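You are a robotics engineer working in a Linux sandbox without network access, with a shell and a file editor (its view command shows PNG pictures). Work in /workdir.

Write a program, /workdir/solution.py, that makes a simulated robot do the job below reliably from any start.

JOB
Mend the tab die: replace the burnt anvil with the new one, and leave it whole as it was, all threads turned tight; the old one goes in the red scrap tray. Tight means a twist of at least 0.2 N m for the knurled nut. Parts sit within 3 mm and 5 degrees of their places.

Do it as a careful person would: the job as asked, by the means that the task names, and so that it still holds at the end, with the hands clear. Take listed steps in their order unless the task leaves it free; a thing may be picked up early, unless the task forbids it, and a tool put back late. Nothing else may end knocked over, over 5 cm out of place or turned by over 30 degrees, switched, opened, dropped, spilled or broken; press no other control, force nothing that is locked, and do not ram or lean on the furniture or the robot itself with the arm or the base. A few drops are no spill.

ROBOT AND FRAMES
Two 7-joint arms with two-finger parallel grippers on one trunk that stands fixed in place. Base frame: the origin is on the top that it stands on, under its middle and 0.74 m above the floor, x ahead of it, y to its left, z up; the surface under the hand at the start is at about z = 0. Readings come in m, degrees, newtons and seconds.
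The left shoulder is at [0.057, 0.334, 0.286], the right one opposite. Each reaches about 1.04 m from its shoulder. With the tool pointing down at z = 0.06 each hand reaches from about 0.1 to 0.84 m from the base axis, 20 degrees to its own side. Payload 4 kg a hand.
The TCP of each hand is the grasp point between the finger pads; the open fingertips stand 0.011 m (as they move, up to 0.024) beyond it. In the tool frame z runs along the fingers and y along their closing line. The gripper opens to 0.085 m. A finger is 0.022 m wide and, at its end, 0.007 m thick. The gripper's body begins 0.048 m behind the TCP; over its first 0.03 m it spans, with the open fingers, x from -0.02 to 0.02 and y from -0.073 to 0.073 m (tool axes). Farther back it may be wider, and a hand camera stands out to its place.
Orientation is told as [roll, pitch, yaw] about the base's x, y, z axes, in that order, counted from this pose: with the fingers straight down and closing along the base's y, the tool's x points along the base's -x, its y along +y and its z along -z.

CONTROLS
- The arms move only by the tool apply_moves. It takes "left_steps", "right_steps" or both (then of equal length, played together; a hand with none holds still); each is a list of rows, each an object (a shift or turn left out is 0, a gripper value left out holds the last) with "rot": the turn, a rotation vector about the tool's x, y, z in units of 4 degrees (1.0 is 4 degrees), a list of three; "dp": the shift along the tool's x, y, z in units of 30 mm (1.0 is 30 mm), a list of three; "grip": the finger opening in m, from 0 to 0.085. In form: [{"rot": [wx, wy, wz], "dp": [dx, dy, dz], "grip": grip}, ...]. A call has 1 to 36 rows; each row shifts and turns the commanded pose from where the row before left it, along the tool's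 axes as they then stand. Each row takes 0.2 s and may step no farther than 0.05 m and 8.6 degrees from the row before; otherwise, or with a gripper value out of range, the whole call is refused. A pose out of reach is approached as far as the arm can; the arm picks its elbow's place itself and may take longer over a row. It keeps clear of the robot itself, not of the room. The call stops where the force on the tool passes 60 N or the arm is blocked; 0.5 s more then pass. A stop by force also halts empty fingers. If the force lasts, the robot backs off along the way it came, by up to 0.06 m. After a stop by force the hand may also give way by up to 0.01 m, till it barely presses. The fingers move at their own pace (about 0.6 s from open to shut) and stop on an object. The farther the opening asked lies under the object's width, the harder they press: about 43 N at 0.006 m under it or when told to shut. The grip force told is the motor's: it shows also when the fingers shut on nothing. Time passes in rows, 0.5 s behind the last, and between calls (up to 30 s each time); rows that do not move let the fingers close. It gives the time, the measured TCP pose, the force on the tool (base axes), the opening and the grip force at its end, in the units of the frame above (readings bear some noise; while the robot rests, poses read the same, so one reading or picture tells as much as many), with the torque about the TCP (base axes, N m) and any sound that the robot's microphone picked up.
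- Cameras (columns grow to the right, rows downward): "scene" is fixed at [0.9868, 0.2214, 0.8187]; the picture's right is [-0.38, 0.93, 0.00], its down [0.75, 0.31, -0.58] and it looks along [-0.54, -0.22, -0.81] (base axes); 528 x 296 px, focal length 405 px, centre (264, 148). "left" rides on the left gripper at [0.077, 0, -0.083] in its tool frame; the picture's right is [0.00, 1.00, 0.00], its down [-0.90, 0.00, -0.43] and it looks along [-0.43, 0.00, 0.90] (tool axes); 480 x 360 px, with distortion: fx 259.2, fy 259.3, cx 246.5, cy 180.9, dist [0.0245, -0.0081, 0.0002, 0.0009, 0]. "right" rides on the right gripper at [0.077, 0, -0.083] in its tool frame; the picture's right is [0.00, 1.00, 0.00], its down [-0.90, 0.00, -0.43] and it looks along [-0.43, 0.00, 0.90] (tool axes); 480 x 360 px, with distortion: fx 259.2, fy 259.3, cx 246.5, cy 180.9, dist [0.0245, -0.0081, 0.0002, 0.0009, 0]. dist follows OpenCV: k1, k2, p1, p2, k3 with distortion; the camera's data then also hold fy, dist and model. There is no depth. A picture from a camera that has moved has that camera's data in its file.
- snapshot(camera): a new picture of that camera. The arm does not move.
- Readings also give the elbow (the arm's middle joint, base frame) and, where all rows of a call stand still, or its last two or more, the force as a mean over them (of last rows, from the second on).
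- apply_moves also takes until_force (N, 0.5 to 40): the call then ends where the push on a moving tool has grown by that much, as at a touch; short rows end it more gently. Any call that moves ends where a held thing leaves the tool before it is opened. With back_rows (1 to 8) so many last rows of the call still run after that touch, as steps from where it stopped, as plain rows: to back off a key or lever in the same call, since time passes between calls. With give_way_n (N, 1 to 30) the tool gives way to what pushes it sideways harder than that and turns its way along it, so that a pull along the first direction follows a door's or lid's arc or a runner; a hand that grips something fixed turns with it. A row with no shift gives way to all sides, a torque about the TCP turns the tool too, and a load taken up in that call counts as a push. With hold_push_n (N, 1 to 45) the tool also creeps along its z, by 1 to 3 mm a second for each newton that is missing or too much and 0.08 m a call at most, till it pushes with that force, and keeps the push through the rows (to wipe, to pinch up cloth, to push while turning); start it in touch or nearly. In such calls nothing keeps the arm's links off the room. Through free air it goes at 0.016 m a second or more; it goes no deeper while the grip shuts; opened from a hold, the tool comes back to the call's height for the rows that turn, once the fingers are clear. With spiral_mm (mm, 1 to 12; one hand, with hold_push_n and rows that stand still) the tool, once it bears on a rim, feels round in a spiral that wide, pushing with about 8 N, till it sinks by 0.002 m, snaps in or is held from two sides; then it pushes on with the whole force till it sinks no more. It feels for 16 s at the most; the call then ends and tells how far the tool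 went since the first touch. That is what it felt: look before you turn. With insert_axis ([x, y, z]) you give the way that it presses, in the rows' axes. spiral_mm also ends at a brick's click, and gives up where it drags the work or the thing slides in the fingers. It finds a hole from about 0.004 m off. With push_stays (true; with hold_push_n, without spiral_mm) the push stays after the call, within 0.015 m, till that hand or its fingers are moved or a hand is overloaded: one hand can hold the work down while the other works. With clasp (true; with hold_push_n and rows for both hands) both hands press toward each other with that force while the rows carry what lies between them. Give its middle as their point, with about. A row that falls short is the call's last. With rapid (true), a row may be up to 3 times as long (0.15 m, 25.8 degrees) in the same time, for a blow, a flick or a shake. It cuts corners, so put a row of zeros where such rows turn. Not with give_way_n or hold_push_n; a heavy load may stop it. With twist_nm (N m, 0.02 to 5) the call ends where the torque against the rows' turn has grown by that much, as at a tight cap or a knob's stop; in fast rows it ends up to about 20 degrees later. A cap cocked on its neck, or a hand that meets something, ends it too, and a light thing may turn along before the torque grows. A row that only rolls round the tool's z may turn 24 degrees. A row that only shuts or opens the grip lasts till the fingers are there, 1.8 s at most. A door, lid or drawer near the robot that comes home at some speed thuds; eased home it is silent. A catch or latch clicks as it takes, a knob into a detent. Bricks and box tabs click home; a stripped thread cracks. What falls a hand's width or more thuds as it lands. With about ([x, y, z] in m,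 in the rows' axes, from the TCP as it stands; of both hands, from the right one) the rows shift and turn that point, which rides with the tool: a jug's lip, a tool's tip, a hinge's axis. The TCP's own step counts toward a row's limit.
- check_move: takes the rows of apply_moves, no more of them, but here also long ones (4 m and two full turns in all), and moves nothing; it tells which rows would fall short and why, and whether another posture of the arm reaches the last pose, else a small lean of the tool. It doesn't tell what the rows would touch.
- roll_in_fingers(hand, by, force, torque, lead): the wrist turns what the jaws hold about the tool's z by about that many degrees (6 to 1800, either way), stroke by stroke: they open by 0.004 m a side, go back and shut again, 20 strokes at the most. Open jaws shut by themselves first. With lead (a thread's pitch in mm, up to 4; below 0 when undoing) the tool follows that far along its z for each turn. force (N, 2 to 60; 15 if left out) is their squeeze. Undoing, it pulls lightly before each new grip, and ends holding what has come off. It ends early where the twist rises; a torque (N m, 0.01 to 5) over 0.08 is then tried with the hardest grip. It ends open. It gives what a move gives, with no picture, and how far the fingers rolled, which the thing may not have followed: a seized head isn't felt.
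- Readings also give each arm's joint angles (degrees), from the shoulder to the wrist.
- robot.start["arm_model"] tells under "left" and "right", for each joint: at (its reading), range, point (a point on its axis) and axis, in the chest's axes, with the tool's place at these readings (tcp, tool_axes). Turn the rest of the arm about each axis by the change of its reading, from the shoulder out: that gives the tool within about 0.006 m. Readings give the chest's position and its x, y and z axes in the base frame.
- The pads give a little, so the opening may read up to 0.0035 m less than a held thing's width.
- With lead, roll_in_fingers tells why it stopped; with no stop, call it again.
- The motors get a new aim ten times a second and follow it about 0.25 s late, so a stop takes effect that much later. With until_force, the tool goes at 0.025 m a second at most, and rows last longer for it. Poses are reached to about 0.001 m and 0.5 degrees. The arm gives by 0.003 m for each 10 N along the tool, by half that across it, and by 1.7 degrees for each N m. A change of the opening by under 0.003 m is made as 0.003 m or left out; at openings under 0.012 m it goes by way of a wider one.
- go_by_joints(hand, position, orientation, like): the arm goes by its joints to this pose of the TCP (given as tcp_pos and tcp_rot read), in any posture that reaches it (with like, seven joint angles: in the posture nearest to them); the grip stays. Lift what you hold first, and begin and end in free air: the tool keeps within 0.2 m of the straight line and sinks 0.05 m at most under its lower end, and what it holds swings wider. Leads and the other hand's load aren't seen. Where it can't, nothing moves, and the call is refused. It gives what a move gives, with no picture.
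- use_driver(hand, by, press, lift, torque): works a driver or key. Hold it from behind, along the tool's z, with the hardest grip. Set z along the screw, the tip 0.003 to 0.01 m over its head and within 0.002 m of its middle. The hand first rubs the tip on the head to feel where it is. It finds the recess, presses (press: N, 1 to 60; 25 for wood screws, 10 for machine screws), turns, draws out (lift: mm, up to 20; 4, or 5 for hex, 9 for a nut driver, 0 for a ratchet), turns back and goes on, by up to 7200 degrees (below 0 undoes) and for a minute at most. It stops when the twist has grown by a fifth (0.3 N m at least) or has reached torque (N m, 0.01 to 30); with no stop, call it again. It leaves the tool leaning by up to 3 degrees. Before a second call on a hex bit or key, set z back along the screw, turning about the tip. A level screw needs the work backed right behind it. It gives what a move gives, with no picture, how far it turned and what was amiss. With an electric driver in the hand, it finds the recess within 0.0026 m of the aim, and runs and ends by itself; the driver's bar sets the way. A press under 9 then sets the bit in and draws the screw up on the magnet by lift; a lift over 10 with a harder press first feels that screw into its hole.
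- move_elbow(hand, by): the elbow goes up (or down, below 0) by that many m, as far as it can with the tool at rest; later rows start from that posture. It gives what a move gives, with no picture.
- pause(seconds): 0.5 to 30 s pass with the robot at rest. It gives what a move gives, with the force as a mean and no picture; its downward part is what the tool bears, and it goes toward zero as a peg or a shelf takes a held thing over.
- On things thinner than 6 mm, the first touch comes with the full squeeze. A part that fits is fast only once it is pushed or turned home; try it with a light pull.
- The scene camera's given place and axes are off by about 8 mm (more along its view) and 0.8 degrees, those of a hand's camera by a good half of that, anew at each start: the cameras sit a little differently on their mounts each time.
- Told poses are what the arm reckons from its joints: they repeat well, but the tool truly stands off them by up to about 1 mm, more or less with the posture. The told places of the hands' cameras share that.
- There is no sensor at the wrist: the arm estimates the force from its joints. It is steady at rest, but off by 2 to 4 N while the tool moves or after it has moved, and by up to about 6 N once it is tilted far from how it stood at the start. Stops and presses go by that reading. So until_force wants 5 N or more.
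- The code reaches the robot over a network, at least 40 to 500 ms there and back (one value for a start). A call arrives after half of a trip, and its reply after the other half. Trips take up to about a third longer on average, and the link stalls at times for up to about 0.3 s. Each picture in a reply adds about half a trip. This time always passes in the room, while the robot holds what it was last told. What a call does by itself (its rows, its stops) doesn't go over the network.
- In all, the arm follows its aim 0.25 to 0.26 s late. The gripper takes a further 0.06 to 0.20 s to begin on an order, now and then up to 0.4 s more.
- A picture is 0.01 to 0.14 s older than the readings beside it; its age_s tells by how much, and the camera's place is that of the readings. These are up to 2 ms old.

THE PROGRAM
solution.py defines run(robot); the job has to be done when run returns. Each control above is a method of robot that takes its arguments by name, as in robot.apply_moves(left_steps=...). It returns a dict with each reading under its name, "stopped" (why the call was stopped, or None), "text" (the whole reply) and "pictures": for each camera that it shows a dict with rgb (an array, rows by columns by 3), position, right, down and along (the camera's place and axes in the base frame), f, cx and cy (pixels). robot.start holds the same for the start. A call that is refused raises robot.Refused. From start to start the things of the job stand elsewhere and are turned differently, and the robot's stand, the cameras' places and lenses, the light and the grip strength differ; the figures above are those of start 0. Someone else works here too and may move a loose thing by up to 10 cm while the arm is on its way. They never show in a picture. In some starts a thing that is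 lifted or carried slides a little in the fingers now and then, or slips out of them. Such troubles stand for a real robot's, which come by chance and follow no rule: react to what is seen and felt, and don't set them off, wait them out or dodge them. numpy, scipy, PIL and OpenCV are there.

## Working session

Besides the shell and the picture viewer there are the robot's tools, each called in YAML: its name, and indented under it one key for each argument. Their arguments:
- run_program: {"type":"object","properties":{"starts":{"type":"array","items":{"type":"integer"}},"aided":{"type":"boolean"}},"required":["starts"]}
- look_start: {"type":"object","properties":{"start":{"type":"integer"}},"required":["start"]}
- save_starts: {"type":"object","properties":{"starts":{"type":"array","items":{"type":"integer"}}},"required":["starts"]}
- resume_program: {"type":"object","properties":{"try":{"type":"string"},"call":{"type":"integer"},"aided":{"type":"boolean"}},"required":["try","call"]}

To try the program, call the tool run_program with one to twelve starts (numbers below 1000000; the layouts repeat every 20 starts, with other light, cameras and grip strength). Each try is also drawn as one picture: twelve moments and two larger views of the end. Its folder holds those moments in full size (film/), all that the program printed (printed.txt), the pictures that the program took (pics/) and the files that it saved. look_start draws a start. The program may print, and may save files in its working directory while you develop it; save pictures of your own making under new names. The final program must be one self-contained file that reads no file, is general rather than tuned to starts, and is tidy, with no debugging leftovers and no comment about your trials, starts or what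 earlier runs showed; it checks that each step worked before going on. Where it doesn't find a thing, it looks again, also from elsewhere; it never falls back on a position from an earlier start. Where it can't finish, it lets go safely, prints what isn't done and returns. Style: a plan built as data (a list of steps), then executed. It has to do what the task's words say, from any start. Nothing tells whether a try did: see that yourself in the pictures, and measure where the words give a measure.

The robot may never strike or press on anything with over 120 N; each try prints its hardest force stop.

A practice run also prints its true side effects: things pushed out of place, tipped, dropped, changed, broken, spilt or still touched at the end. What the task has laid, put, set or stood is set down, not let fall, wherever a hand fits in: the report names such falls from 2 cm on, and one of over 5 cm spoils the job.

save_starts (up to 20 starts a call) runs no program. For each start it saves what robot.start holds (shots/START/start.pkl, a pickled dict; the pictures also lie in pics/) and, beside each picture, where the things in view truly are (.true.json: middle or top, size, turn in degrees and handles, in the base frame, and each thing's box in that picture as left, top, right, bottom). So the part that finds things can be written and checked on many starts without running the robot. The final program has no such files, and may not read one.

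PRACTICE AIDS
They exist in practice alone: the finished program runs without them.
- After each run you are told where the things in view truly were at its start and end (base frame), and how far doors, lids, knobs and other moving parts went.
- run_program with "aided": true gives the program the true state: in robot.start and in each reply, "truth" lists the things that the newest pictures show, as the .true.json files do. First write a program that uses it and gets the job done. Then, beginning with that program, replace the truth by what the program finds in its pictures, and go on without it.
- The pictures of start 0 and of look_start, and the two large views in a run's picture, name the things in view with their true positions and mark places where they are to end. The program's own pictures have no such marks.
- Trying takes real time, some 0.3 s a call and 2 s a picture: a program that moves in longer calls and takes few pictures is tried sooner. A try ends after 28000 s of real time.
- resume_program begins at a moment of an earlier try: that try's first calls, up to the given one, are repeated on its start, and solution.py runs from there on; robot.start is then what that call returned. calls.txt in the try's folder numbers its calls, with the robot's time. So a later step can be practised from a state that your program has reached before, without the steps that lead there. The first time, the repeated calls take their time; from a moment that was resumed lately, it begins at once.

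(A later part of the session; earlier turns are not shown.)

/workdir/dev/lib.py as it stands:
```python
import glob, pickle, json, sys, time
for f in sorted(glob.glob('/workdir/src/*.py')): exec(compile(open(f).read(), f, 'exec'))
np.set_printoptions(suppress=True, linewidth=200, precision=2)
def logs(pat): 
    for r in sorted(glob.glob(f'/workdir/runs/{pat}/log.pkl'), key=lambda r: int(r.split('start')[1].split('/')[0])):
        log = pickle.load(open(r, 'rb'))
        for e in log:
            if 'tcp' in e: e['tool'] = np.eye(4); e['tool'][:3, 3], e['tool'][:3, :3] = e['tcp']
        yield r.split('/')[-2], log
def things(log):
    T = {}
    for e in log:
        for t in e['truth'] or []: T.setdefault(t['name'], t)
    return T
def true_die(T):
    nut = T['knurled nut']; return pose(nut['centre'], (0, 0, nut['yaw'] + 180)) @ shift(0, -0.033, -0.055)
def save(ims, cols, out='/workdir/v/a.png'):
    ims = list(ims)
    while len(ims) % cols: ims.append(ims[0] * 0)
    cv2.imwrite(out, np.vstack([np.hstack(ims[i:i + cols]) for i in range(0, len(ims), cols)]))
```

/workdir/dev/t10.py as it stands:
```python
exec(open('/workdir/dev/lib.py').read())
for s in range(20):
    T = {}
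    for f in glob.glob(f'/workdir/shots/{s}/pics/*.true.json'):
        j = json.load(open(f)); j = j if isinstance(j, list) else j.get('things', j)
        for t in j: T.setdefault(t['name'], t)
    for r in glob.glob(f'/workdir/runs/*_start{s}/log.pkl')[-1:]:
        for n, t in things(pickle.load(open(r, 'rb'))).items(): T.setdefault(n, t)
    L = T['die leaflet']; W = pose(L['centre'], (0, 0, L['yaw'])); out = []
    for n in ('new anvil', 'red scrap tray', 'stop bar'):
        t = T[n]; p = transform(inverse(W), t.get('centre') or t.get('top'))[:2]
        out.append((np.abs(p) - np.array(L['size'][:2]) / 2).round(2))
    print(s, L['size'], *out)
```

View /workdir/v/a.png

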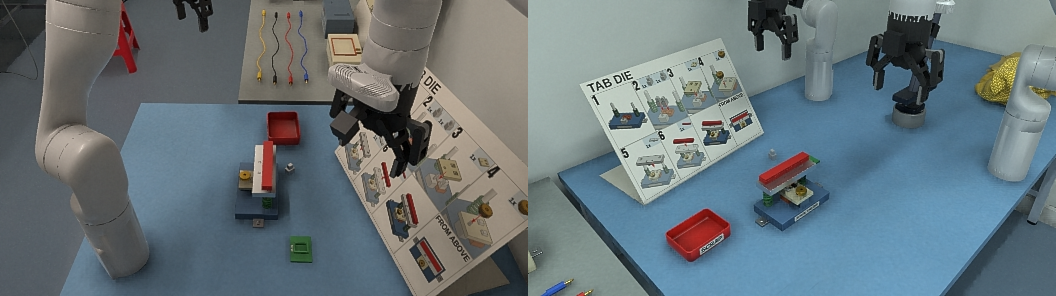

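```bash
cd /workdir; sed -i "s#runs/\*_start{s}/log.pkl')\[-1:\]#runs/0[12][3-8]_start{s}/log.pkl')[-1:]#; s#for r in glob.glob(\(.*\))\[-1:\]#for r in sorted(glob.glob(\1))[-1:]#" dev/t10.py; python dev/t10.py
```

```text
0 [0.42, 0.193, 0.265] [-0.14  0.11] [-0.01  0.23] [-0.19  0.21]
1 [0.42, 0.193, 0.265] [-0.2  0.2] [-0.09  0.22] [-0.11  0.25]
2 [0.42, 0.193, 0.265] [-0.2   0.31] [-0.09  0.23] [-0.11  0.21]
3 [0.42, 0.193, 0.265] [-0.14  0.06] [-0.    0.22] [-0.2   0.24]
4 [0.42, 0.193, 0.265] [-0.12  0.09] [-0.01  0.15] [-0.2   0.19]
5 [0.42, 0.193, 0.265] [-0.13  0.21] [-0.16  0.1 ] [-0.12  0.21]
6 [0.42, 0.193, 0.265] [-0.15  0.08] [-0.06  0.19] [-0.14  0.2 ]
7 [0.42, 0.193, 0.265] [-0.11  0.33] [-0.03  0.13] [-0.17  0.17]
8 [0.42, 0.193, 0.265] [-0.04  0.13] [0.11 0.1 ] [-0.08  0.2 ]
9 [0.42, 0.193, 0.265] [-0.18  0.13] [0.04 0.23] [-0.18  0.24]
10 [0.42, 0.193, 0.265] [-0.02  0.25] [0.09 0.16] [-0.13  0.19]
11 [0.42, 0.193, 0.265] [-0.06  0.34] [0.12 0.07] [-0.08  0.17]
12 [0.42, 0.193, 0.265] [-0.19  0.12] [-0.07  0.08] [-0.1   0.17]
13 [0.42, 0.193, 0.265] [-0.08  0.12] [-0.11  0.17] [-0.09  0.18]
14 [0.42, 0.193, 0.265] [-0.01  0.27] [-0.08  0.08] [-0.13  0.12]
15 [0.42, 0.193, 0.265] [-0.18  0.16] [0.   0.19] [-0.21  0.24]
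16 [0.42, 0.193, 0.265] [-0.09  0.11] [-0.01  0.18] [-0.2   0.25]
17 [0.42, 0.193, 0.265] [-0.1   0.08] [-0.17  0.38] [-0.17  0.26]
18 [0.42, 0.193, 0.265] [-0.07  0.14] [0.09 0.18] [-0.12  0.21]
19 [0.42, 0.193, 0.265] [0.06 0.15] [-0.06  0.3 ] [-0.08  0.16]
```

```bash
cd /workdir && ls && wc -l src/*.py && cat build.sh && cat dev/d1.py && ls runs | tail -20
```

```text
build.sh
dev
pics
runs
shots
solution.py
src
start0
v
   85 src/10_base.py
  184 src/20_shapes.py
  364 src/30_vision.py
  147 src/40_arm.py
  103 src/50_bench.py
   64 src/55_grasps.py
  569 src/60_job.py
   45 src/70_plan.py
 1561 total
#!/bin/bash
cd /workdir; cat src/*.py > solution.py
for f in "$@"; do cat dev/$f.py >> solution.py; done
python -m py_compile solution.py && rm -rf __pycache__ && wc -l solution.py
SEED, DROP_COUNT, DROP_MODES = 1, 2, ['tumble', 'tumble', 'die']
DROP_STEPS = ['take off the stop bar', 'take off the upper shoe', 'undo the knurled nut', 'turn the knurled nut tight', 'put back the upper shoe', 'press the stop bar home']
018_start7
018_start9
019_start1
020_start1
021_start13
021_start14
021_start15
021_start16
021_start17
021_start18
021_start19
021_start8
022_start19
023_start13
023_start14
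023_start15
023_start16
023_start17
023_start18
023_start8
```

```bash
cd /workdir && cat src/10_base.py src/20_shapes.py
```

```text
import dataclasses
import functools
import itertools
import math

import cv2
import numpy as np
from scipy.optimize import least_squares
from scipy.spatial.transform import Rotation

MM = 0.001
UP = np.array([0.0, 0.0, 1.0])


class Trouble(Exception):
    """A step cannot be completed."""


# ---------------------------------------------------------------------------
# Poses: 4x4 matrices, lengths in metres, angles in degrees
# ---------------------------------------------------------------------------

def pose(xyz=(0, 0, 0), turn=(0, 0, 0)):
    """A pose from a position and a rotation vector."""
    matrix = np.eye(4)
    matrix[:3, :3] = cv2.Rodrigues(np.radians(np.asarray(turn, float)))[0]
    matrix[:3, 3] = xyz
    return matrix


def shift(x=0.0, y=0.0, z=0.0):
    return pose((x, y, z))


def spin(x=0.0, y=0.0, z=0.0):
    return pose(turn=(x, y, z))


def inverse(matrix):
    result = np.eye(4)
    result[:3, :3] = matrix[:3, :3].T
    result[:3, 3] = -matrix[:3, :3].T @ matrix[:3, 3]
    return result


def transform(matrix, points):
    return np.asarray(points, float) @ matrix[:3, :3].T + matrix[:3, 3]


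def place_of(matrix):
    return matrix[:3, 3].copy()


def turn_of(matrix):
    return Rotation.from_matrix(matrix[:3, :3]).as_rotvec(degrees=True)


def yaw_of(matrix):
    return math.degrees(math.atan2(matrix[1, 0], matrix[0, 0]))


def tilt_of(matrix):
    return math.degrees(math.acos(np.clip(matrix[2, 2], -1, 1)))


def norm(vector):
    return float(np.linalg.norm(vector))


def unit(vectors):
    return vectors / np.maximum(np.linalg.norm(vectors, axis=-1, keepdims=True), 1e-12)


def wrap(angle):
    return (angle + 180) % 360 - 180


def apart(a, b):
    """Distance and angle between two poses."""
    return norm(a[:3, 3] - b[:3, 3]), norm(turn_of(inverse(a) @ b))


DOWN = spin(y=180)
# The ways a part can lie. The later in the list, the more it takes to stand it upright.
STANCES = (spin(), spin(y=90), spin(y=-90), spin(x=90), spin(x=-90), spin(x=180))


# ---------------------------------------------------------------------------
# Shapes of the die, its parts and the hand (sizes in mm)
# ---------------------------------------------------------------------------

class Shape:
    """Boxes (x0, x1, y0, y1, z0, z1) and upright rods (x, y, radius, z0, z1).

    Slots (x0, x1, y0, y1, z) and rings (x, y, radius, z) are outlines on a top face; a ring
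    at height 0 is on the underside. The first box or rod is the body. Rough rods only take up
    room: their edges are not looked for.
    """

    def __init__(self, boxes=(), rods=(), slots=(), rings=(), rough_rods=()):
        self.boxes = np.reshape(boxes, (-1, 3, 2)) * MM
        self.rods = np.reshape([*rods, *rough_rods], (-1, 5)) * MM
        self.solids = [np.array(list(itertools.product(*box))) for box in self.boxes]
        self.solids += [np.vstack([[x, y, z] + r * circle(24) for z in (z0, z1)])
                        for x, y, r, z0, z1 in self.rods]
        self.corners = np.vstack(self.solids)
        self.middle = self.solids[0].mean(0)

        edges = [np.zeros((0, 12))]
        for box in self.boxes:
            edges += box_edges(box)
        for rod in self.rods[:len(rods)]:
            edges += rod_edges(*rod)
        for x0, x1, y0, y1, z in np.reshape(slots, (-1, 5)) * MM:
            corners = np.array([[x0, y0, z], [x1, y0, z], [x1, y1, z], [x0, y1, z]])
            edges += [line_edge(a, b, UP, UP) for a, b in zip(corners, np.roll(corners, 1, 0))]
        for x, y, r, z in np.reshape(rings, (-1, 4)) * MM:
            edges.append(round_edge([x, y, z], r, UP if z else -UP, flat=True))
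        self.points, self.tangents, self.face_a, self.face_b = np.hsplit(np.vstack(edges), 4)
        bend = (self.face_a * self.face_b).sum(1)
        self.smooth = (bend > 0.5) & (bend < 0.999)

    def hides(self, points, eye, grow=-0.3 * MM):
        """Which of the points the shape hides from the eye (all in its own frame)."""
        ray = eye - points
        ray[np.abs(ray) < 1e-9] = 1e-9
        hidden = np.zeros(len(points), bool)
        for box in self.boxes:
            ends = np.stack([(box[:, 0] - grow - points) / ray, (box[:, 1] + grow - points) / ray])
            hidden |= np.maximum(ends.min(0).max(1), 0) < np.minimum(ends.max(0).min(1), 1)
        for x, y, r, z0, z1 in self.rods:
            offset, flat = points[:, :2] - [x, y], ray[:, :2]
            a, b = (flat * flat).sum(1), (offset * flat).sum(1)
            root = np.sqrt(np.maximum(b * b - a * ((offset * offset).sum(1) - (r + grow) ** 2), 0))
            ends = (np.array([[z0 - grow], [z1 + grow]]) - points[:, 2]) / ray[:, 2]
            enter = np.maximum((-b - root) / a, ends.min(0))
            leave = np.minimum((-b + root) / a, ends.max(0))
            hidden |= np.maximum(enter, 0) < np.minimum(leave, 1)
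        return hidden

    @functools.lru_cache(maxsize=None)
    def skin(self, spacing=4 * MM):
        """Points spread over the surface."""
        def steps(low, high):
            return np.linspace(low, high, 2 + int((high - low) / spacing))

        points = []
        for box in self.boxes:
            grid = np.stack(np.meshgrid(*(steps(*span) for span in box)), -1).reshape(-1, 3)
            points.append(grid[((grid == box[:, 0]) | (grid == box[:, 1])).any(1)])
        for x, y, radius, z0, z1 in self.rods:
            hoops = [(radius, z) for z in steps(z0, z1)] + list(itertools.product(steps(0, radius)[:-1], (z0, z1)))
            points += [[x, y, z] + r * circle(1 + int(2 * math.pi * r / spacing)) for r, z in hoops]
        return np.vstack(points)


def circle(count):
    angles = np.linspace(0, 2 * math.pi, count, endpoint=False)
    return np.stack([np.cos(angles), np.sin(angles), 0 * angles], 1)


def line_edge(a, b, face_a, face_b):
    """Samples of a straight edge: point, tangent and the normals of its two faces."""
    tangent = unit(b - a)
    count = int(np.clip(norm(b - a) / (1.5 * MM), 4, 40))
    points = np.linspace(a + tangent * MM, b - tangent * MM, count)
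    return np.hstack([points, np.tile(np.r_[tangent, face_a, face_b], (count, 1))])


def round_edge(middle, radius, face, flat=False):
    out = circle(max(16, int(4 * radius / MM)))
    face = np.broadcast_to(face, out.shape)
    return np.hstack([middle + radius * out, np.cross(UP, out), face, face if flat else out])


def rod_edges(x, y, radius, z0, z1):
    """The two rims, and smooth edges along the rod, which show only where they are its outline."""
    facets = circle(24)
    edges = [round_edge([x, y, z0], radius, -UP), round_edge([x, y, z1], radius, UP)]
    for a, b in zip(facets, np.roll(facets, 1, 0)):
        foot = [x, y, 0] + radius * unit(a + b)
        edges.append(line_edge(foot + z0 * UP, foot + z1 * UP, a, b))
    return edges


def box_edges(box):
    axes, edges = np.eye(3), []
    for along, i, j in ((0, 1, 2), (1, 2, 0), (2, 0, 1)):
        for side_i, side_j in itertools.product((0, 1), repeat=2):
            foot = axes[i] * box[i, side_i] + axes[j] * box[j, side_j]
            a, b = foot + np.outer(box[along], axes[along])
            edges.append(line_edge(a, b, axes[i] * (2 * side_i - 1), axes[j] * (2 * side_j - 1)))
    return edges


def tip_length(gap):
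    """How far the fingertips stand beyond the TCP."""
    return 0.024 - 0.013 * ((gap - 0.01) / 0.075) ** 2


@functools.lru_cache(maxsize=None)
def finger_shape(gap_mm):
    half, tip = gap_mm / 2, tip_length(gap_mm * MM) / MM
    links = [(11, half, half + 7, tip - 38, tip),
             (11.5, half + 7, half + 13, tip - 45, tip - 6),
             (19, half + 1, half + 22, tip - 60, tip - 39),
             (20, half / 2, min(half + 45, 74), tip - 75, tip - 52),
             (20, 0, 74, -95, -55)]
    return Shape([(-x, x, *sorted((side * y0, side * y1)), z0, z1)
                  for x, y0, y1, z0, z1 in links for side in (1, -1)])


WRIST = Shape([(-40, 40, -45, 45, -140, -75), (40, 100, -48, 48, -125, -72), (-48, 48, -48, 48, -350, -140)])


def hand_points(gap):
    """Points on the fingers, the camera and the wrist, in the tool's frame."""
    return np.vstack([finger_shape(round(gap / MM)).skin(), WRIST.skin(10 * MM)])


@dataclasses.dataclass(eq=False)
class Part:
    name: str
    shape: Shape
    colour: str = "grey"
    seat: tuple = (0, 0, 0)     # where its origin sits in the die's frame
    width: float = 0            # between the fingers, which close along its y
    depth: float = 0            # the fingertips' height over its origin
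    repeat: int = 360           # it looks the same after this turn about its z
    stances: tuple = STANCES[:1]    # how it is likely to lie on the table

    def handle(self, turn):
        """The tool's pose in the part's frame for setting it into the die."""
        return shift(z=self.depth * MM + tip_length(self.width * MM)) @ spin(z=turn) @ DOWN


def anvil(name, colour):
    return Part(name, Shape([(-7, 7, -10, 10, 0, 16), (-4, 4, -6, 6, 16, 27.5)]), colour,
                width=12, depth=17.5, repeat=180, stances=STANCES[:2] + STANCES[3::2])


BASE = Part("die base", Shape([(-78, 78, -42, 51, 0, 20.5), (-22, 22, -14, 14, 20.5, 32)]), "blue")
POSTS = Part("stud, pillars and clamps", Shape(
    boxes=[(-14, 14, 23.5, 44, 20.5, 39.5), (78, 100, -12, 12, 0, 5), (-100, -78, -12, 12, 0, 5)],
    rough_rods=[(x, -18, r, 20, top) for x in (-54, 54) for r, top in ((12, 61), (6, 98.5))]
    + [(0, 33, 3, 40, 57)]))
BAR = Part("stop bar", Shape([(-68, 68, -11, 11, 0, 14)]),
           "red", seat=(0, -18, 89), width=22, depth=2, repeat=180, stances=STANCES[:1] + STANCES[3::2])
SHOE = Part("upper shoe", Shape(
    boxes=[(-72, 72, -24, 24, 12.5, 26)],
    rods=[(x, -6, 10, 0, 13) for x in (-54, 54)] + [(x, 12, 3, 2, 13) for x in (-11, 11)],
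    rings=[(x, -6, 6.3, 26) for x in (-54, 54)]),
    "grey", seat=(0, -12, 60), width=48, depth=13.5, stances=STANCES[:1] + STANCES[3:])
NUT = Part("knurled nut", Shape(
    rods=[(0, 0, 12.7, 5.6, 14), (0, 0, 7.5, 0, 5.6)], rings=[(0, 0, 3.1, z) for z in (0, 14)]),
    "gold", seat=(0, 33, 48), width=26, depth=3, repeat=5, stances=STANCES[:2] + STANCES[5:])
KEEPER = Part("keeper plate", Shape(
    boxes=[(-26, 26, -30.5, 30.5, 0, 8)],
    slots=[(x - 4.7, x + 4.7, -22.2, -8.8, 8) for x in (-11, 11)],
    rings=[(0, 17.5, 3.4, 8)]),
    "beige", seat=(0, 15.5, 40), width=61, depth=2)
NEW, SOUND, BURNT = anvil("new anvil", "grey"), anvil("sound anvil", "grey"), anvil("burnt anvil", "black")
POCKETS = ((-11, 0, 24), (11, 0, 24))
TRAY = Part("scrap tray", Shape(
    [(-50, 50, -38, 38, 0, 4)]
    + [(*sorted((side * 49, side * 55)), -42, 42, 4, 30) for side in (1, -1)]
    + [(-55, 55, *sorted((side * 37, side * 42)), 4, 30) for side in (1, -1)]),
    "red", repeat=180)
TRAY_INSIDE = Part("inside of the tray", Shape([(-47, 47, -35, 35, 4, 24)]))
```

```bash
cd /workdir && cat src/30_vision.py
```

```text
# ---------------------------------------------------------------------------
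# Seeing: colour regions find a thing roughly, its edges give the exact pose.
# A "thing" is a pair of a part and its pose.
# ---------------------------------------------------------------------------

HAND_CAMERA = shift(0.0769, 0, -0.0835) @ spin(y=-25.5) @ spin(z=90)


class View:
    """One picture, with the pose of its camera and its pixels sorted by colour."""

    def __init__(self, picture, gap=None, mount=None, table_tint=None):
        self.lens = picture
        axes = np.stack([picture[key] for key in ("right", "down", "along")], 1)
        told = pose(picture["position"], Rotation.from_matrix(axes).as_rotvec(degrees=True))
        self.told, self.camera = told, told if mount is None else told @ mount
        self.tool = told @ inverse(HAND_CAMERA)
        self.fingers = [] if gap is None else [(Part("fingers", finger_shape(round(gap / MM))), self.tool)]
        rgb = np.asarray(picture["rgb"], np.float32)
        self.image = cv2.GaussianBlur(rgb, (0, 0), 0.6)
        self.size = np.array(rgb.shape[1::-1])

        soft = cv2.GaussianBlur(rgb, (0, 0), 0.8) + 8
        tint = np.log(soft[..., :1] / soft[..., [2, 1]])
        bluish = (tint[..., 0] <= min(-0.2, np.percentile(tint[..., 0], 30)) + 0.05) & (soft[..., 2] > 60)
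        self.table_tint = np.median(tint[bluish], 0) if table_tint is None else table_tint
        warm, reddish = np.moveaxis(tint - self.table_tint, 2, 0)
        table = (np.abs(warm) < 0.1) & (np.abs(reddish) < 0.07)
        self.brightness = np.median(soft[table].mean(1)) if table.sum() > 500 else 140.0
        self.light = soft.mean(2) / self.brightness
        pale = (warm > 0.18) & (reddish > 0.05) & (reddish < 0.7) & (self.light > 0.45)
        self.colours = {"table": table & (self.light > 0.45), "red": reddish > 0.7, "pale": pale,
                        "grey": pale & (warm < 0.62), "beige": pale & (warm > 0.35) & (warm < 1.0),
                        "gold": (warm > 0.7) & (reddish > 0.05) & (reddish < 0.75),
                        "black": (self.light < 0.62) & (warm > 0.12) & (reddish > 0.05) & (reddish < 0.8),
                        "dark": (self.light < 0.5) & (reddish < 0.7), "glare": pale & (rgb.min(2) > 195)}

    def project(self, points, camera=None):
        """Pixels of points of the base frame."""
        local = transform(inverse(self.camera if camera is None else camera), points)
        x, y = (local[..., :2] / np.maximum(local[..., 2:], 5 * MM)).T
        k1, k2, p1, p2, k3 = self.lens.get("dist", np.zeros(5))
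        r = np.minimum(x * x + y * y, 3)
        scale = 1 + k1 * r + k2 * r ** 2 + k3 * r ** 3
        u = x * scale + 2 * p1 * x * y + p2 * (r + 2 * x * x)
        v = y * scale + 2 * p2 * x * y + p1 * (r + 2 * y * y)
        return np.stack([self.lens["cx"] - 0.5 + self.lens["f"] * u,
                         self.lens["cy"] - 0.5 + self.lens.get("fy", self.lens["f"]) * v], -1)

    def on_plane(self, pixel, height):
        """The point at this height that a pixel shows."""
        eye, aim = place_of(self.camera), np.array(pixel, float)
        for _ in range(3):
            ray = self.camera[:3, :3] @ np.r_[(aim - [self.lens["cx"], self.lens["cy"]]) / self.lens["f"], 1]
            point = eye + ray * (height - eye[2]) / min(ray[2], -0.05)
            aim += pixel - self.project(point)
        return point

    def outlines(self, part, where, above=-1.0):
        solids = [transform(where, solid) for solid in part.shape.solids]
        return [self.project(solid) for solid in solids
                if solid[:, 2].max() > above and transform(inverse(self.camera), solid)[:, 2].min() > 2 * MM]

    def cover(self, things, grow=0, corner=(0, 0), size=None, above=-1.0):
        """The pixels that the things take up, in the picture or in a window of it."""
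        mask = np.zeros((self.size if size is None else size)[::-1], np.uint8)
        for part, where in things:
            for outline in self.outlines(part, where, above):
                hull = cv2.convexHull(np.round(np.clip(outline - corner, -9999, 9999) * 16).astype(np.int32))
                cv2.fillConvexPoly(mask, hull, 1, shift=4)
        return (cv2.dilate(mask, disc(grow)) if grow else mask) > 0

    def area(self, things):
        """How many pixels the things take up, also beyond the picture's border."""
        return self.cover(things, 0, -self.size, 3 * self.size).sum()

    def masked(self, others, above=-1.0):
        """The pixels of the fingers and of those pieces of other things that reach above a height."""
        return self.cover(self.fingers, 4) | self.cover(others, 3, above=above)

    def lookalikes(self, part, others):
        """The pixels of the fingers and of those other things that can be mistaken for a part."""
        colours = (part.colour,) if part.colour in ("red", "gold") else ("grey", "beige", "gold", "red", "black")
        return self.masked([thing for thing in others if thing[0].colour in colours])

    def likeness(self, things, hidden, masked, search=0):
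        """The best of the likenesses, and the shift in pixels at which it is found."""
        _, best, _, at = cv2.minMaxLoc(self.likenesses(things, hidden, masked, search))
        return best, np.array(at, float) - search

    def likenesses(self, things, hidden, masked, search):
        """How well the things' colours fit the picture, for each shift of up to `search` pixels.

        The last thing is in front. Hidden pixels do not count inside the things, masked ones
        not around them. A perfect fit that is wholly in sight scores 1.
        """
        outlines = [outline for thing in things for outline in self.outlines(*thing)]
        if not outlines or np.ptp(np.vstack(outlines), axis=0).max() > 3 * self.size.max():
            return np.full((2 * search + 1,) * 2, -1, np.float32)
        low, high = np.vstack(outlines).min(0), np.vstack(outlines).max(0)
        rim = int(np.clip(0.1 * (high - low).min(), 3, 8))
        corner, size = low.astype(int) - rim - 2, (high - low).astype(int) + 2 * rim + 6
        window = functools.partial(crop, corner=corner - search, size=size + 2 * search)
        seen, open_ground, table, glare = map(window, (~hidden, ~masked, self.colours["table"], self.colours["glare"]))
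        groups = {colour: [thing for thing in things if thing[0].colour == colour]
                  for colour in dict.fromkeys(part.colour for part, _ in reversed(things))}
        score, taken = 0, np.zeros(size[::-1], bool)
        for colour, group in groups.items():
            inside = self.cover(group, 0, corner, size) & ~taken
            around = cv2.dilate(inside.astype(np.uint8), disc(rim)) > cv2.dilate(inside.astype(np.uint8), disc(1))
            taken |= inside
            fitting = window(self.colours[colour])
            credit = np.maximum(fitting, 0.6 * glare) if colour == "gold" else fitting
            score += mean_under(seen * (1.3 * credit - 0.7 * table - 0.3), inside)
            score -= mean_under(open_ground * fitting, around)
        return score / len(groups)

    def blobs(self, colour, masked):
        """Middle, area and extent of the regions of one colour."""
        mask = cv2.morphologyEx((self.colours[colour] & ~masked).astype(np.uint8), cv2.MORPH_OPEN, disc(1))
        _, _, stats, middles = cv2.connectedComponentsWithStats(mask)
        return [(middle, stat[4], stat[2:4].max()) for middle, stat in zip(middles[1:], stats[1:]) if stat[4] >= 12]

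    def share(self, colour, points, masked):
        """Which share of the points that are in sight has this colour (None if too few are)."""
        u, v = np.round(self.project(points)).astype(int).T
        inside = (u >= 0) & (v >= 0) & (u < self.size[0]) & (v < self.size[1])
        u, v = u[inside], v[inside]
        seen = self.colours[colour][v, u][~masked[v, u]]
        return seen.mean() if len(seen) >= 0.15 * len(points) else None

    def edges(self, things, others, reach, colour=None):
        """The visible edge points of the things, and the nearest edge in the picture for each.

        With a colour, only the things' outline is matched, to the border of that colour.
        """
        eye, rows = place_of(self.camera), []
        for part, where in things:
            shape = part.shape
            points, sight = transform(where, shape.points), transform(inverse(where), eye) - shape.points
            facing = [(sight * face).sum(1) > 0 for face in (shape.face_a, shape.face_b)]
            underside = np.minimum(shape.face_a @ where[2, :3], shape.face_b @ where[2, :3]) < -0.5
            row = np.c_[points, shape.tangents @ where[:3, :3].T, np.where(underside, 0.4, 1.0)]
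            rows.append(row[np.where(shape.smooth | bool(colour), facing[0] ^ facing[1], facing[0] | facing[1])])
        rows = np.vstack(rows)
        for part, where in [*things, *others, *self.fingers]:
            back, grow = inverse(where), 0.6 * MM if part.name == "fingers" else -0.3 * MM
            rows = rows[~part.shape.hides(transform(back, rows[:, :3]), transform(back, eye), grow)]
        pixels = self.project(rows[:, :3])
        inside = ((pixels > 3) & (pixels < self.size - 4)).all(1)
        rows, pixels = rows[inside], pixels[inside]
        normals = unit(self.project(rows[:, :3] + 0.1 * MM * rows[:, 3:6]) - pixels)[:, ::-1] * [1, -1]
        image = self.image * (140 / self.brightness)
        if colour:
            image = cv2.GaussianBlur(self.colours[colour].astype(np.float32) * 100, (0, 0), 0.8)
        offsets, strengths = nearest_edges(image, pixels, normals, reach)
        return Edges(rows[:, :3], pixels + normals * offsets[:, None], normals,
                     rows[:, 6], np.clip((strengths - 3) / 14, 0, 1))


@dataclasses.dataclass
class Edges:
    points: np.ndarray
    pixels: np.ndarray
    normals: np.ndarray
    weights: np.ndarray
    strengths: np.ndarray

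    def errors(self, pixels):
        return ((pixels - self.pixels) * self.normals).sum(1)


def disc(radius):
    return cv2.getStructuringElement(cv2.MORPH_ELLIPSE, (2 * radius + 1, 2 * radius + 1))


def crop(mask, corner, size):
    """A window of a mask, with zeros where it lies outside."""
    move = np.float32([[1, 0, -corner[0]], [0, 1, -corner[1]]])
    return cv2.warpAffine(mask.astype(np.uint8), move, tuple(map(int, size)), flags=cv2.INTER_NEAREST)


def mean_under(values, stencil):
    """The mean of the values under a stencil, for each place of the stencil."""
    stencil = (stencil / max(stencil.sum(), 1)).astype(np.float32)
    return cv2.matchTemplate(values.astype(np.float32), stencil, cv2.TM_CCORR)


def nearest_edges(image, pixels, normals, reach):
    """Along each normal, the offset and the strength of the most likely edge."""
    if not len(pixels):
        return np.zeros(0), np.zeros(0)
    steps = np.arange(-reach - 1, reach + 1.01, 0.5)
    line = pixels[:, None] + normals[:, None] * steps[:, None]
    along = (normals[:, ::-1] * [1, -1])[:, None]
    profile = np.mean([cv2.remap(image, (line + side * along).astype(np.float32), None, cv2.INTER_CUBIC,
                                 borderMode=cv2.BORDER_REPLICATE) for side in (-1.2, 0, 1.2)], 0)
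    slope = np.linalg.norm(np.atleast_3d(profile[:, 2:] - profile[:, :-2]), axis=2)
    before, here, after, steps = slope[:, :-2], slope[:, 1:-1], slope[:, 2:], steps[2:-2]
    merit = np.sqrt(here) * np.exp(-0.75 * (steps / reach) ** 2) * (here >= before) * (here >= after)
    best = np.arange(len(pixels)), merit.argmax(1)
    bend = np.minimum(before[best] - 2 * here[best] + after[best], -1e-6)
    offsets = steps[best[1]] + np.clip(0.25 * (before[best] - after[best]) / bend, -0.5, 0.5)
    return offsets, here[best] * (merit[best] > 0)


def fit(views, things, axes, reaches, others=(), frame=None, colour=None, remount=False):
    """Move the things as one until their edges lie on those in the pictures.

    `axes` names the free shifts (xyz) and turns (XYZ) in the axes of `frame`. With `remount`,
    the camera's seat on the hand is corrected as well. Gives the moved things and the share
    of their edges that is borne out.
    """
    free = ["xyzXYZ".index(axis) for axis in axes] + list(range(6, 12)) * remount
    for reach in reaches:
        found = [view.edges(things, others, reach, colour) for view in views]
        pivot = np.eye(4) if frame is None else frame.copy()
        pivot[:3, 3] = transform(things[-1][1], things[-1][0].shape.middle)

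        def changes(values):
            full = np.zeros(12)
            full[free] = values
            return pivot @ pose(full[:3] * MM, full[3:6]) @ inverse(pivot), pose(full[6:9] * MM, full[9:])

        def errors(values):
            move, mount = changes(values)
            return np.concatenate([edges.errors(view.project(transform(move, edges.points), view.camera @ mount))
                                   for view, edges in zip(views, found)])

        weights, strengths = (np.concatenate([getattr(edges, key) for edges in found])
                              for key in ("weights", "strengths"))
        values = least_squares(lambda x: np.r_[errors(x) * weights * strengths, 0.05 * x], np.zeros(len(free)),
                               loss="cauchy", f_scale=max(0.3, reach / 5), max_nfev=10).x
        support = (weights * strengths ** 0.5) @ np.exp(-errors(values) ** 2) / max(weights.sum(), 30)
        move, mount = changes(values)
        things = [(part, move @ where) for part, where in things]
        for view in views:
            view.camera = view.camera @ mount
    return things, support


def resting(part, turn, xy, floor=0.0):
    """The pose of a part that is turned so and rests on a level floor with its middle over xy."""
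    middle = transform(turn, part.shape.middle)
    lowest = transform(turn, part.shape.corners)[:, 2].min()
    return shift(xy[0] - middle[0], xy[1] - middle[1], floor - lowest) @ turn


def sightings(view, part, others, floor=0.0, company=()):
    """Likely poses of a part from its colour, as (likeness, pose), the best first.

    `company` lists things that go with the part, posed in its frame.
    """
    masked, found = view.lookalikes(part, others), []
    repeat = 360 if company else part.repeat

    def slid(where, offset):
        middle = transform(where, part.shape.middle)
        return shift(*(view.on_plane(view.project(middle) + offset, middle[2]) - middle)) @ where

    def likeness(where, search):
        things = [(mate, where @ offset) for mate, offset in company] + [(part, where)]
        return view.likeness(things, masked, masked, search)

    for pixel, area, extent in view.blobs(part.colour, masked):
        for stance in STANCES[:1] if company else part.stances:
            height = transform(resting(part, stance, (0, 0), floor), part.shape.middle)[2]
            xy = view.on_plane(pixel, height)[:2]
            expected = view.cover([(part, resting(part, stance, xy, floor))]).sum()
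            if not 0.25 * expected < area < (8 if company else 3) * expected:
                continue
            search = int(0.15 * extent + 0.5 * abs(area ** 0.5 - expected ** 0.5)) + 2
            for yaw in range(0, repeat if stance[2, 2] ** 2 > 0.5 else 360, 10):
                where = resting(part, spin(z=yaw) @ stance, xy, floor)
                score, offset = likeness(where, search)
                found.append((score, slid(where, offset)))
    best = []
    for _, where in sorted(found, key=lambda item: -item[0])[:24]:
        tries = [resting(part, spin(z=yaw) @ where, transform(where, part.shape.middle), floor) for yaw in (-3, 0, 3)]
        score, offset, where = max(((*likeness(where, 3), where) for where in tries), key=lambda item: item[0])
        best.append((score, slid(where, offset)))
    return sorted(best, key=lambda item: -item[0])


def all_turns(part, step):
    """Turns spread evenly, about `step` degrees apart, over all the ways that a part can lie."""
    count = int(4 * math.pi / math.radians(step) ** 2)
    tilts = np.degrees(np.arccos(np.linspace(1, -1, count)))
    return [spin(z=137.5 * index) @ spin(y=tilt) @ spin(z=yaw)
            for index, tilt in enumerate(tilts) for yaw in range(0, part.repeat, step)]


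def tumbled(views, part, others, near):
    """Likely poses of a part that may lie any way up and at any height, as (likeness, pose)."""
    masks = [view.lookalikes(part, others) for view in views]
    for step, spread, spacing in ((60, (0.04, 0.04, 0.06), 0.004), (20, (0.012, 0.012, 0.012), 0.002)):
        grid = near + np.array(list(itertools.product(*(np.arange(-r, r + MM, spacing) for r in spread))))
        grid, found = grid[(grid[:, 2] > 0) & (grid[:, 2] < 0.12)], []
        shifts = [np.clip(view.project(grid) - view.project(near), -120, 120).round().astype(int) for view in views]
        for turn in all_turns(part, step):
            centred, total = turn @ shift(*-part.shape.middle), 0
            for view, masked, pixels in zip(views, masks, shifts):
                search = int(np.abs(pixels).max())
                scores = view.likenesses([(part, shift(*near) @ centred)], masked, masked, search)
                total += scores[pixels[:, 1] + search, pixels[:, 0] + search] / len(views)
            found.append((total.max(), shift(*grid[total.argmax()]) @ centred))
        found.sort(key=lambda item: -item[0])
        if found[0][0] < 0.15:
            return []
        near = transform(found[0][1], part.shape.middle)
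    return found


def seated(part, die):
    return die @ shift(*np.multiply(part.seat, MM))


def whole_die(die):
    return [(part, seated(part, die)) for part in (BASE, POSTS, KEEPER, NUT, SHOE, BAR)]


def spot_die(view):
    """The rough pose of the assembled die in one picture, with its likeness."""
    to_die = inverse(seated(BAR, np.eye(4)))
    company = [(Part(part.name, part.shape, "pale"), seated(part, to_die)) for part in (KEEPER, NUT, SHOE)]
    found = sightings(view, BAR, [], floor=BAR.seat[2] * MM, company=company)
    return (found[0][0], found[0][1] @ to_die) if found else (0.0, None)


def calibrate(views, die):
    """The die's exact pose and the camera's true seat, from views all round the die."""
    things = whole_die(die)
    bar = fit(views, things[-1:], "xyZ", (20, 10, 5), colour="red", remount=True)[0][0][1]
    things, support = fit(views, whole_die(bar @ inverse(seated(BAR, np.eye(4)))), "xyZ", (4, 2.5, 1.5, 1.5),
                          remount=True)
    return things[0][1], inverse(views[0].told) @ views[0].camera, support


def judge(views, part, where, others, axes, reaches=(4, 2, 1.5), frame=None):
    """Fit a part from this first guess; gives its score (about 1 at best) and its pose."""
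    things, support = fit(views, [(part, where)], axes, reaches, others, frame)
    top, likeness = transform(things[0][1], part.shape.corners)[:, 2].max(), []
    for view in views:
        hidden = view.masked(others, top - 3 * MM)
        in_sight = (view.cover(things) & ~hidden).sum() / max(view.area(things), 1)
        likeness.append(view.likeness(things, hidden, view.masked(others))[0] / max(in_sight, 0.3))
    return (support + np.mean(likeness)) / 2, things[0][1]


def distinct(found, part, limit):
    """The first few of the (score, pose) pairs that are not just the same pose again."""
    kept = []
    for score, where in found:
        if len(kept) < limit and not any(same_pose(part, where, other, 6 * MM, 14) for _, other in kept):
            kept.append((score, where))
    return kept


def same_pose(part, a, b, distance, angle):
    change = inverse(a) @ b
    return (norm(place_of(change)) < distance and tilt_of(change) < angle
            and abs(math.remainder(yaw_of(change), part.repeat)) < angle)
```

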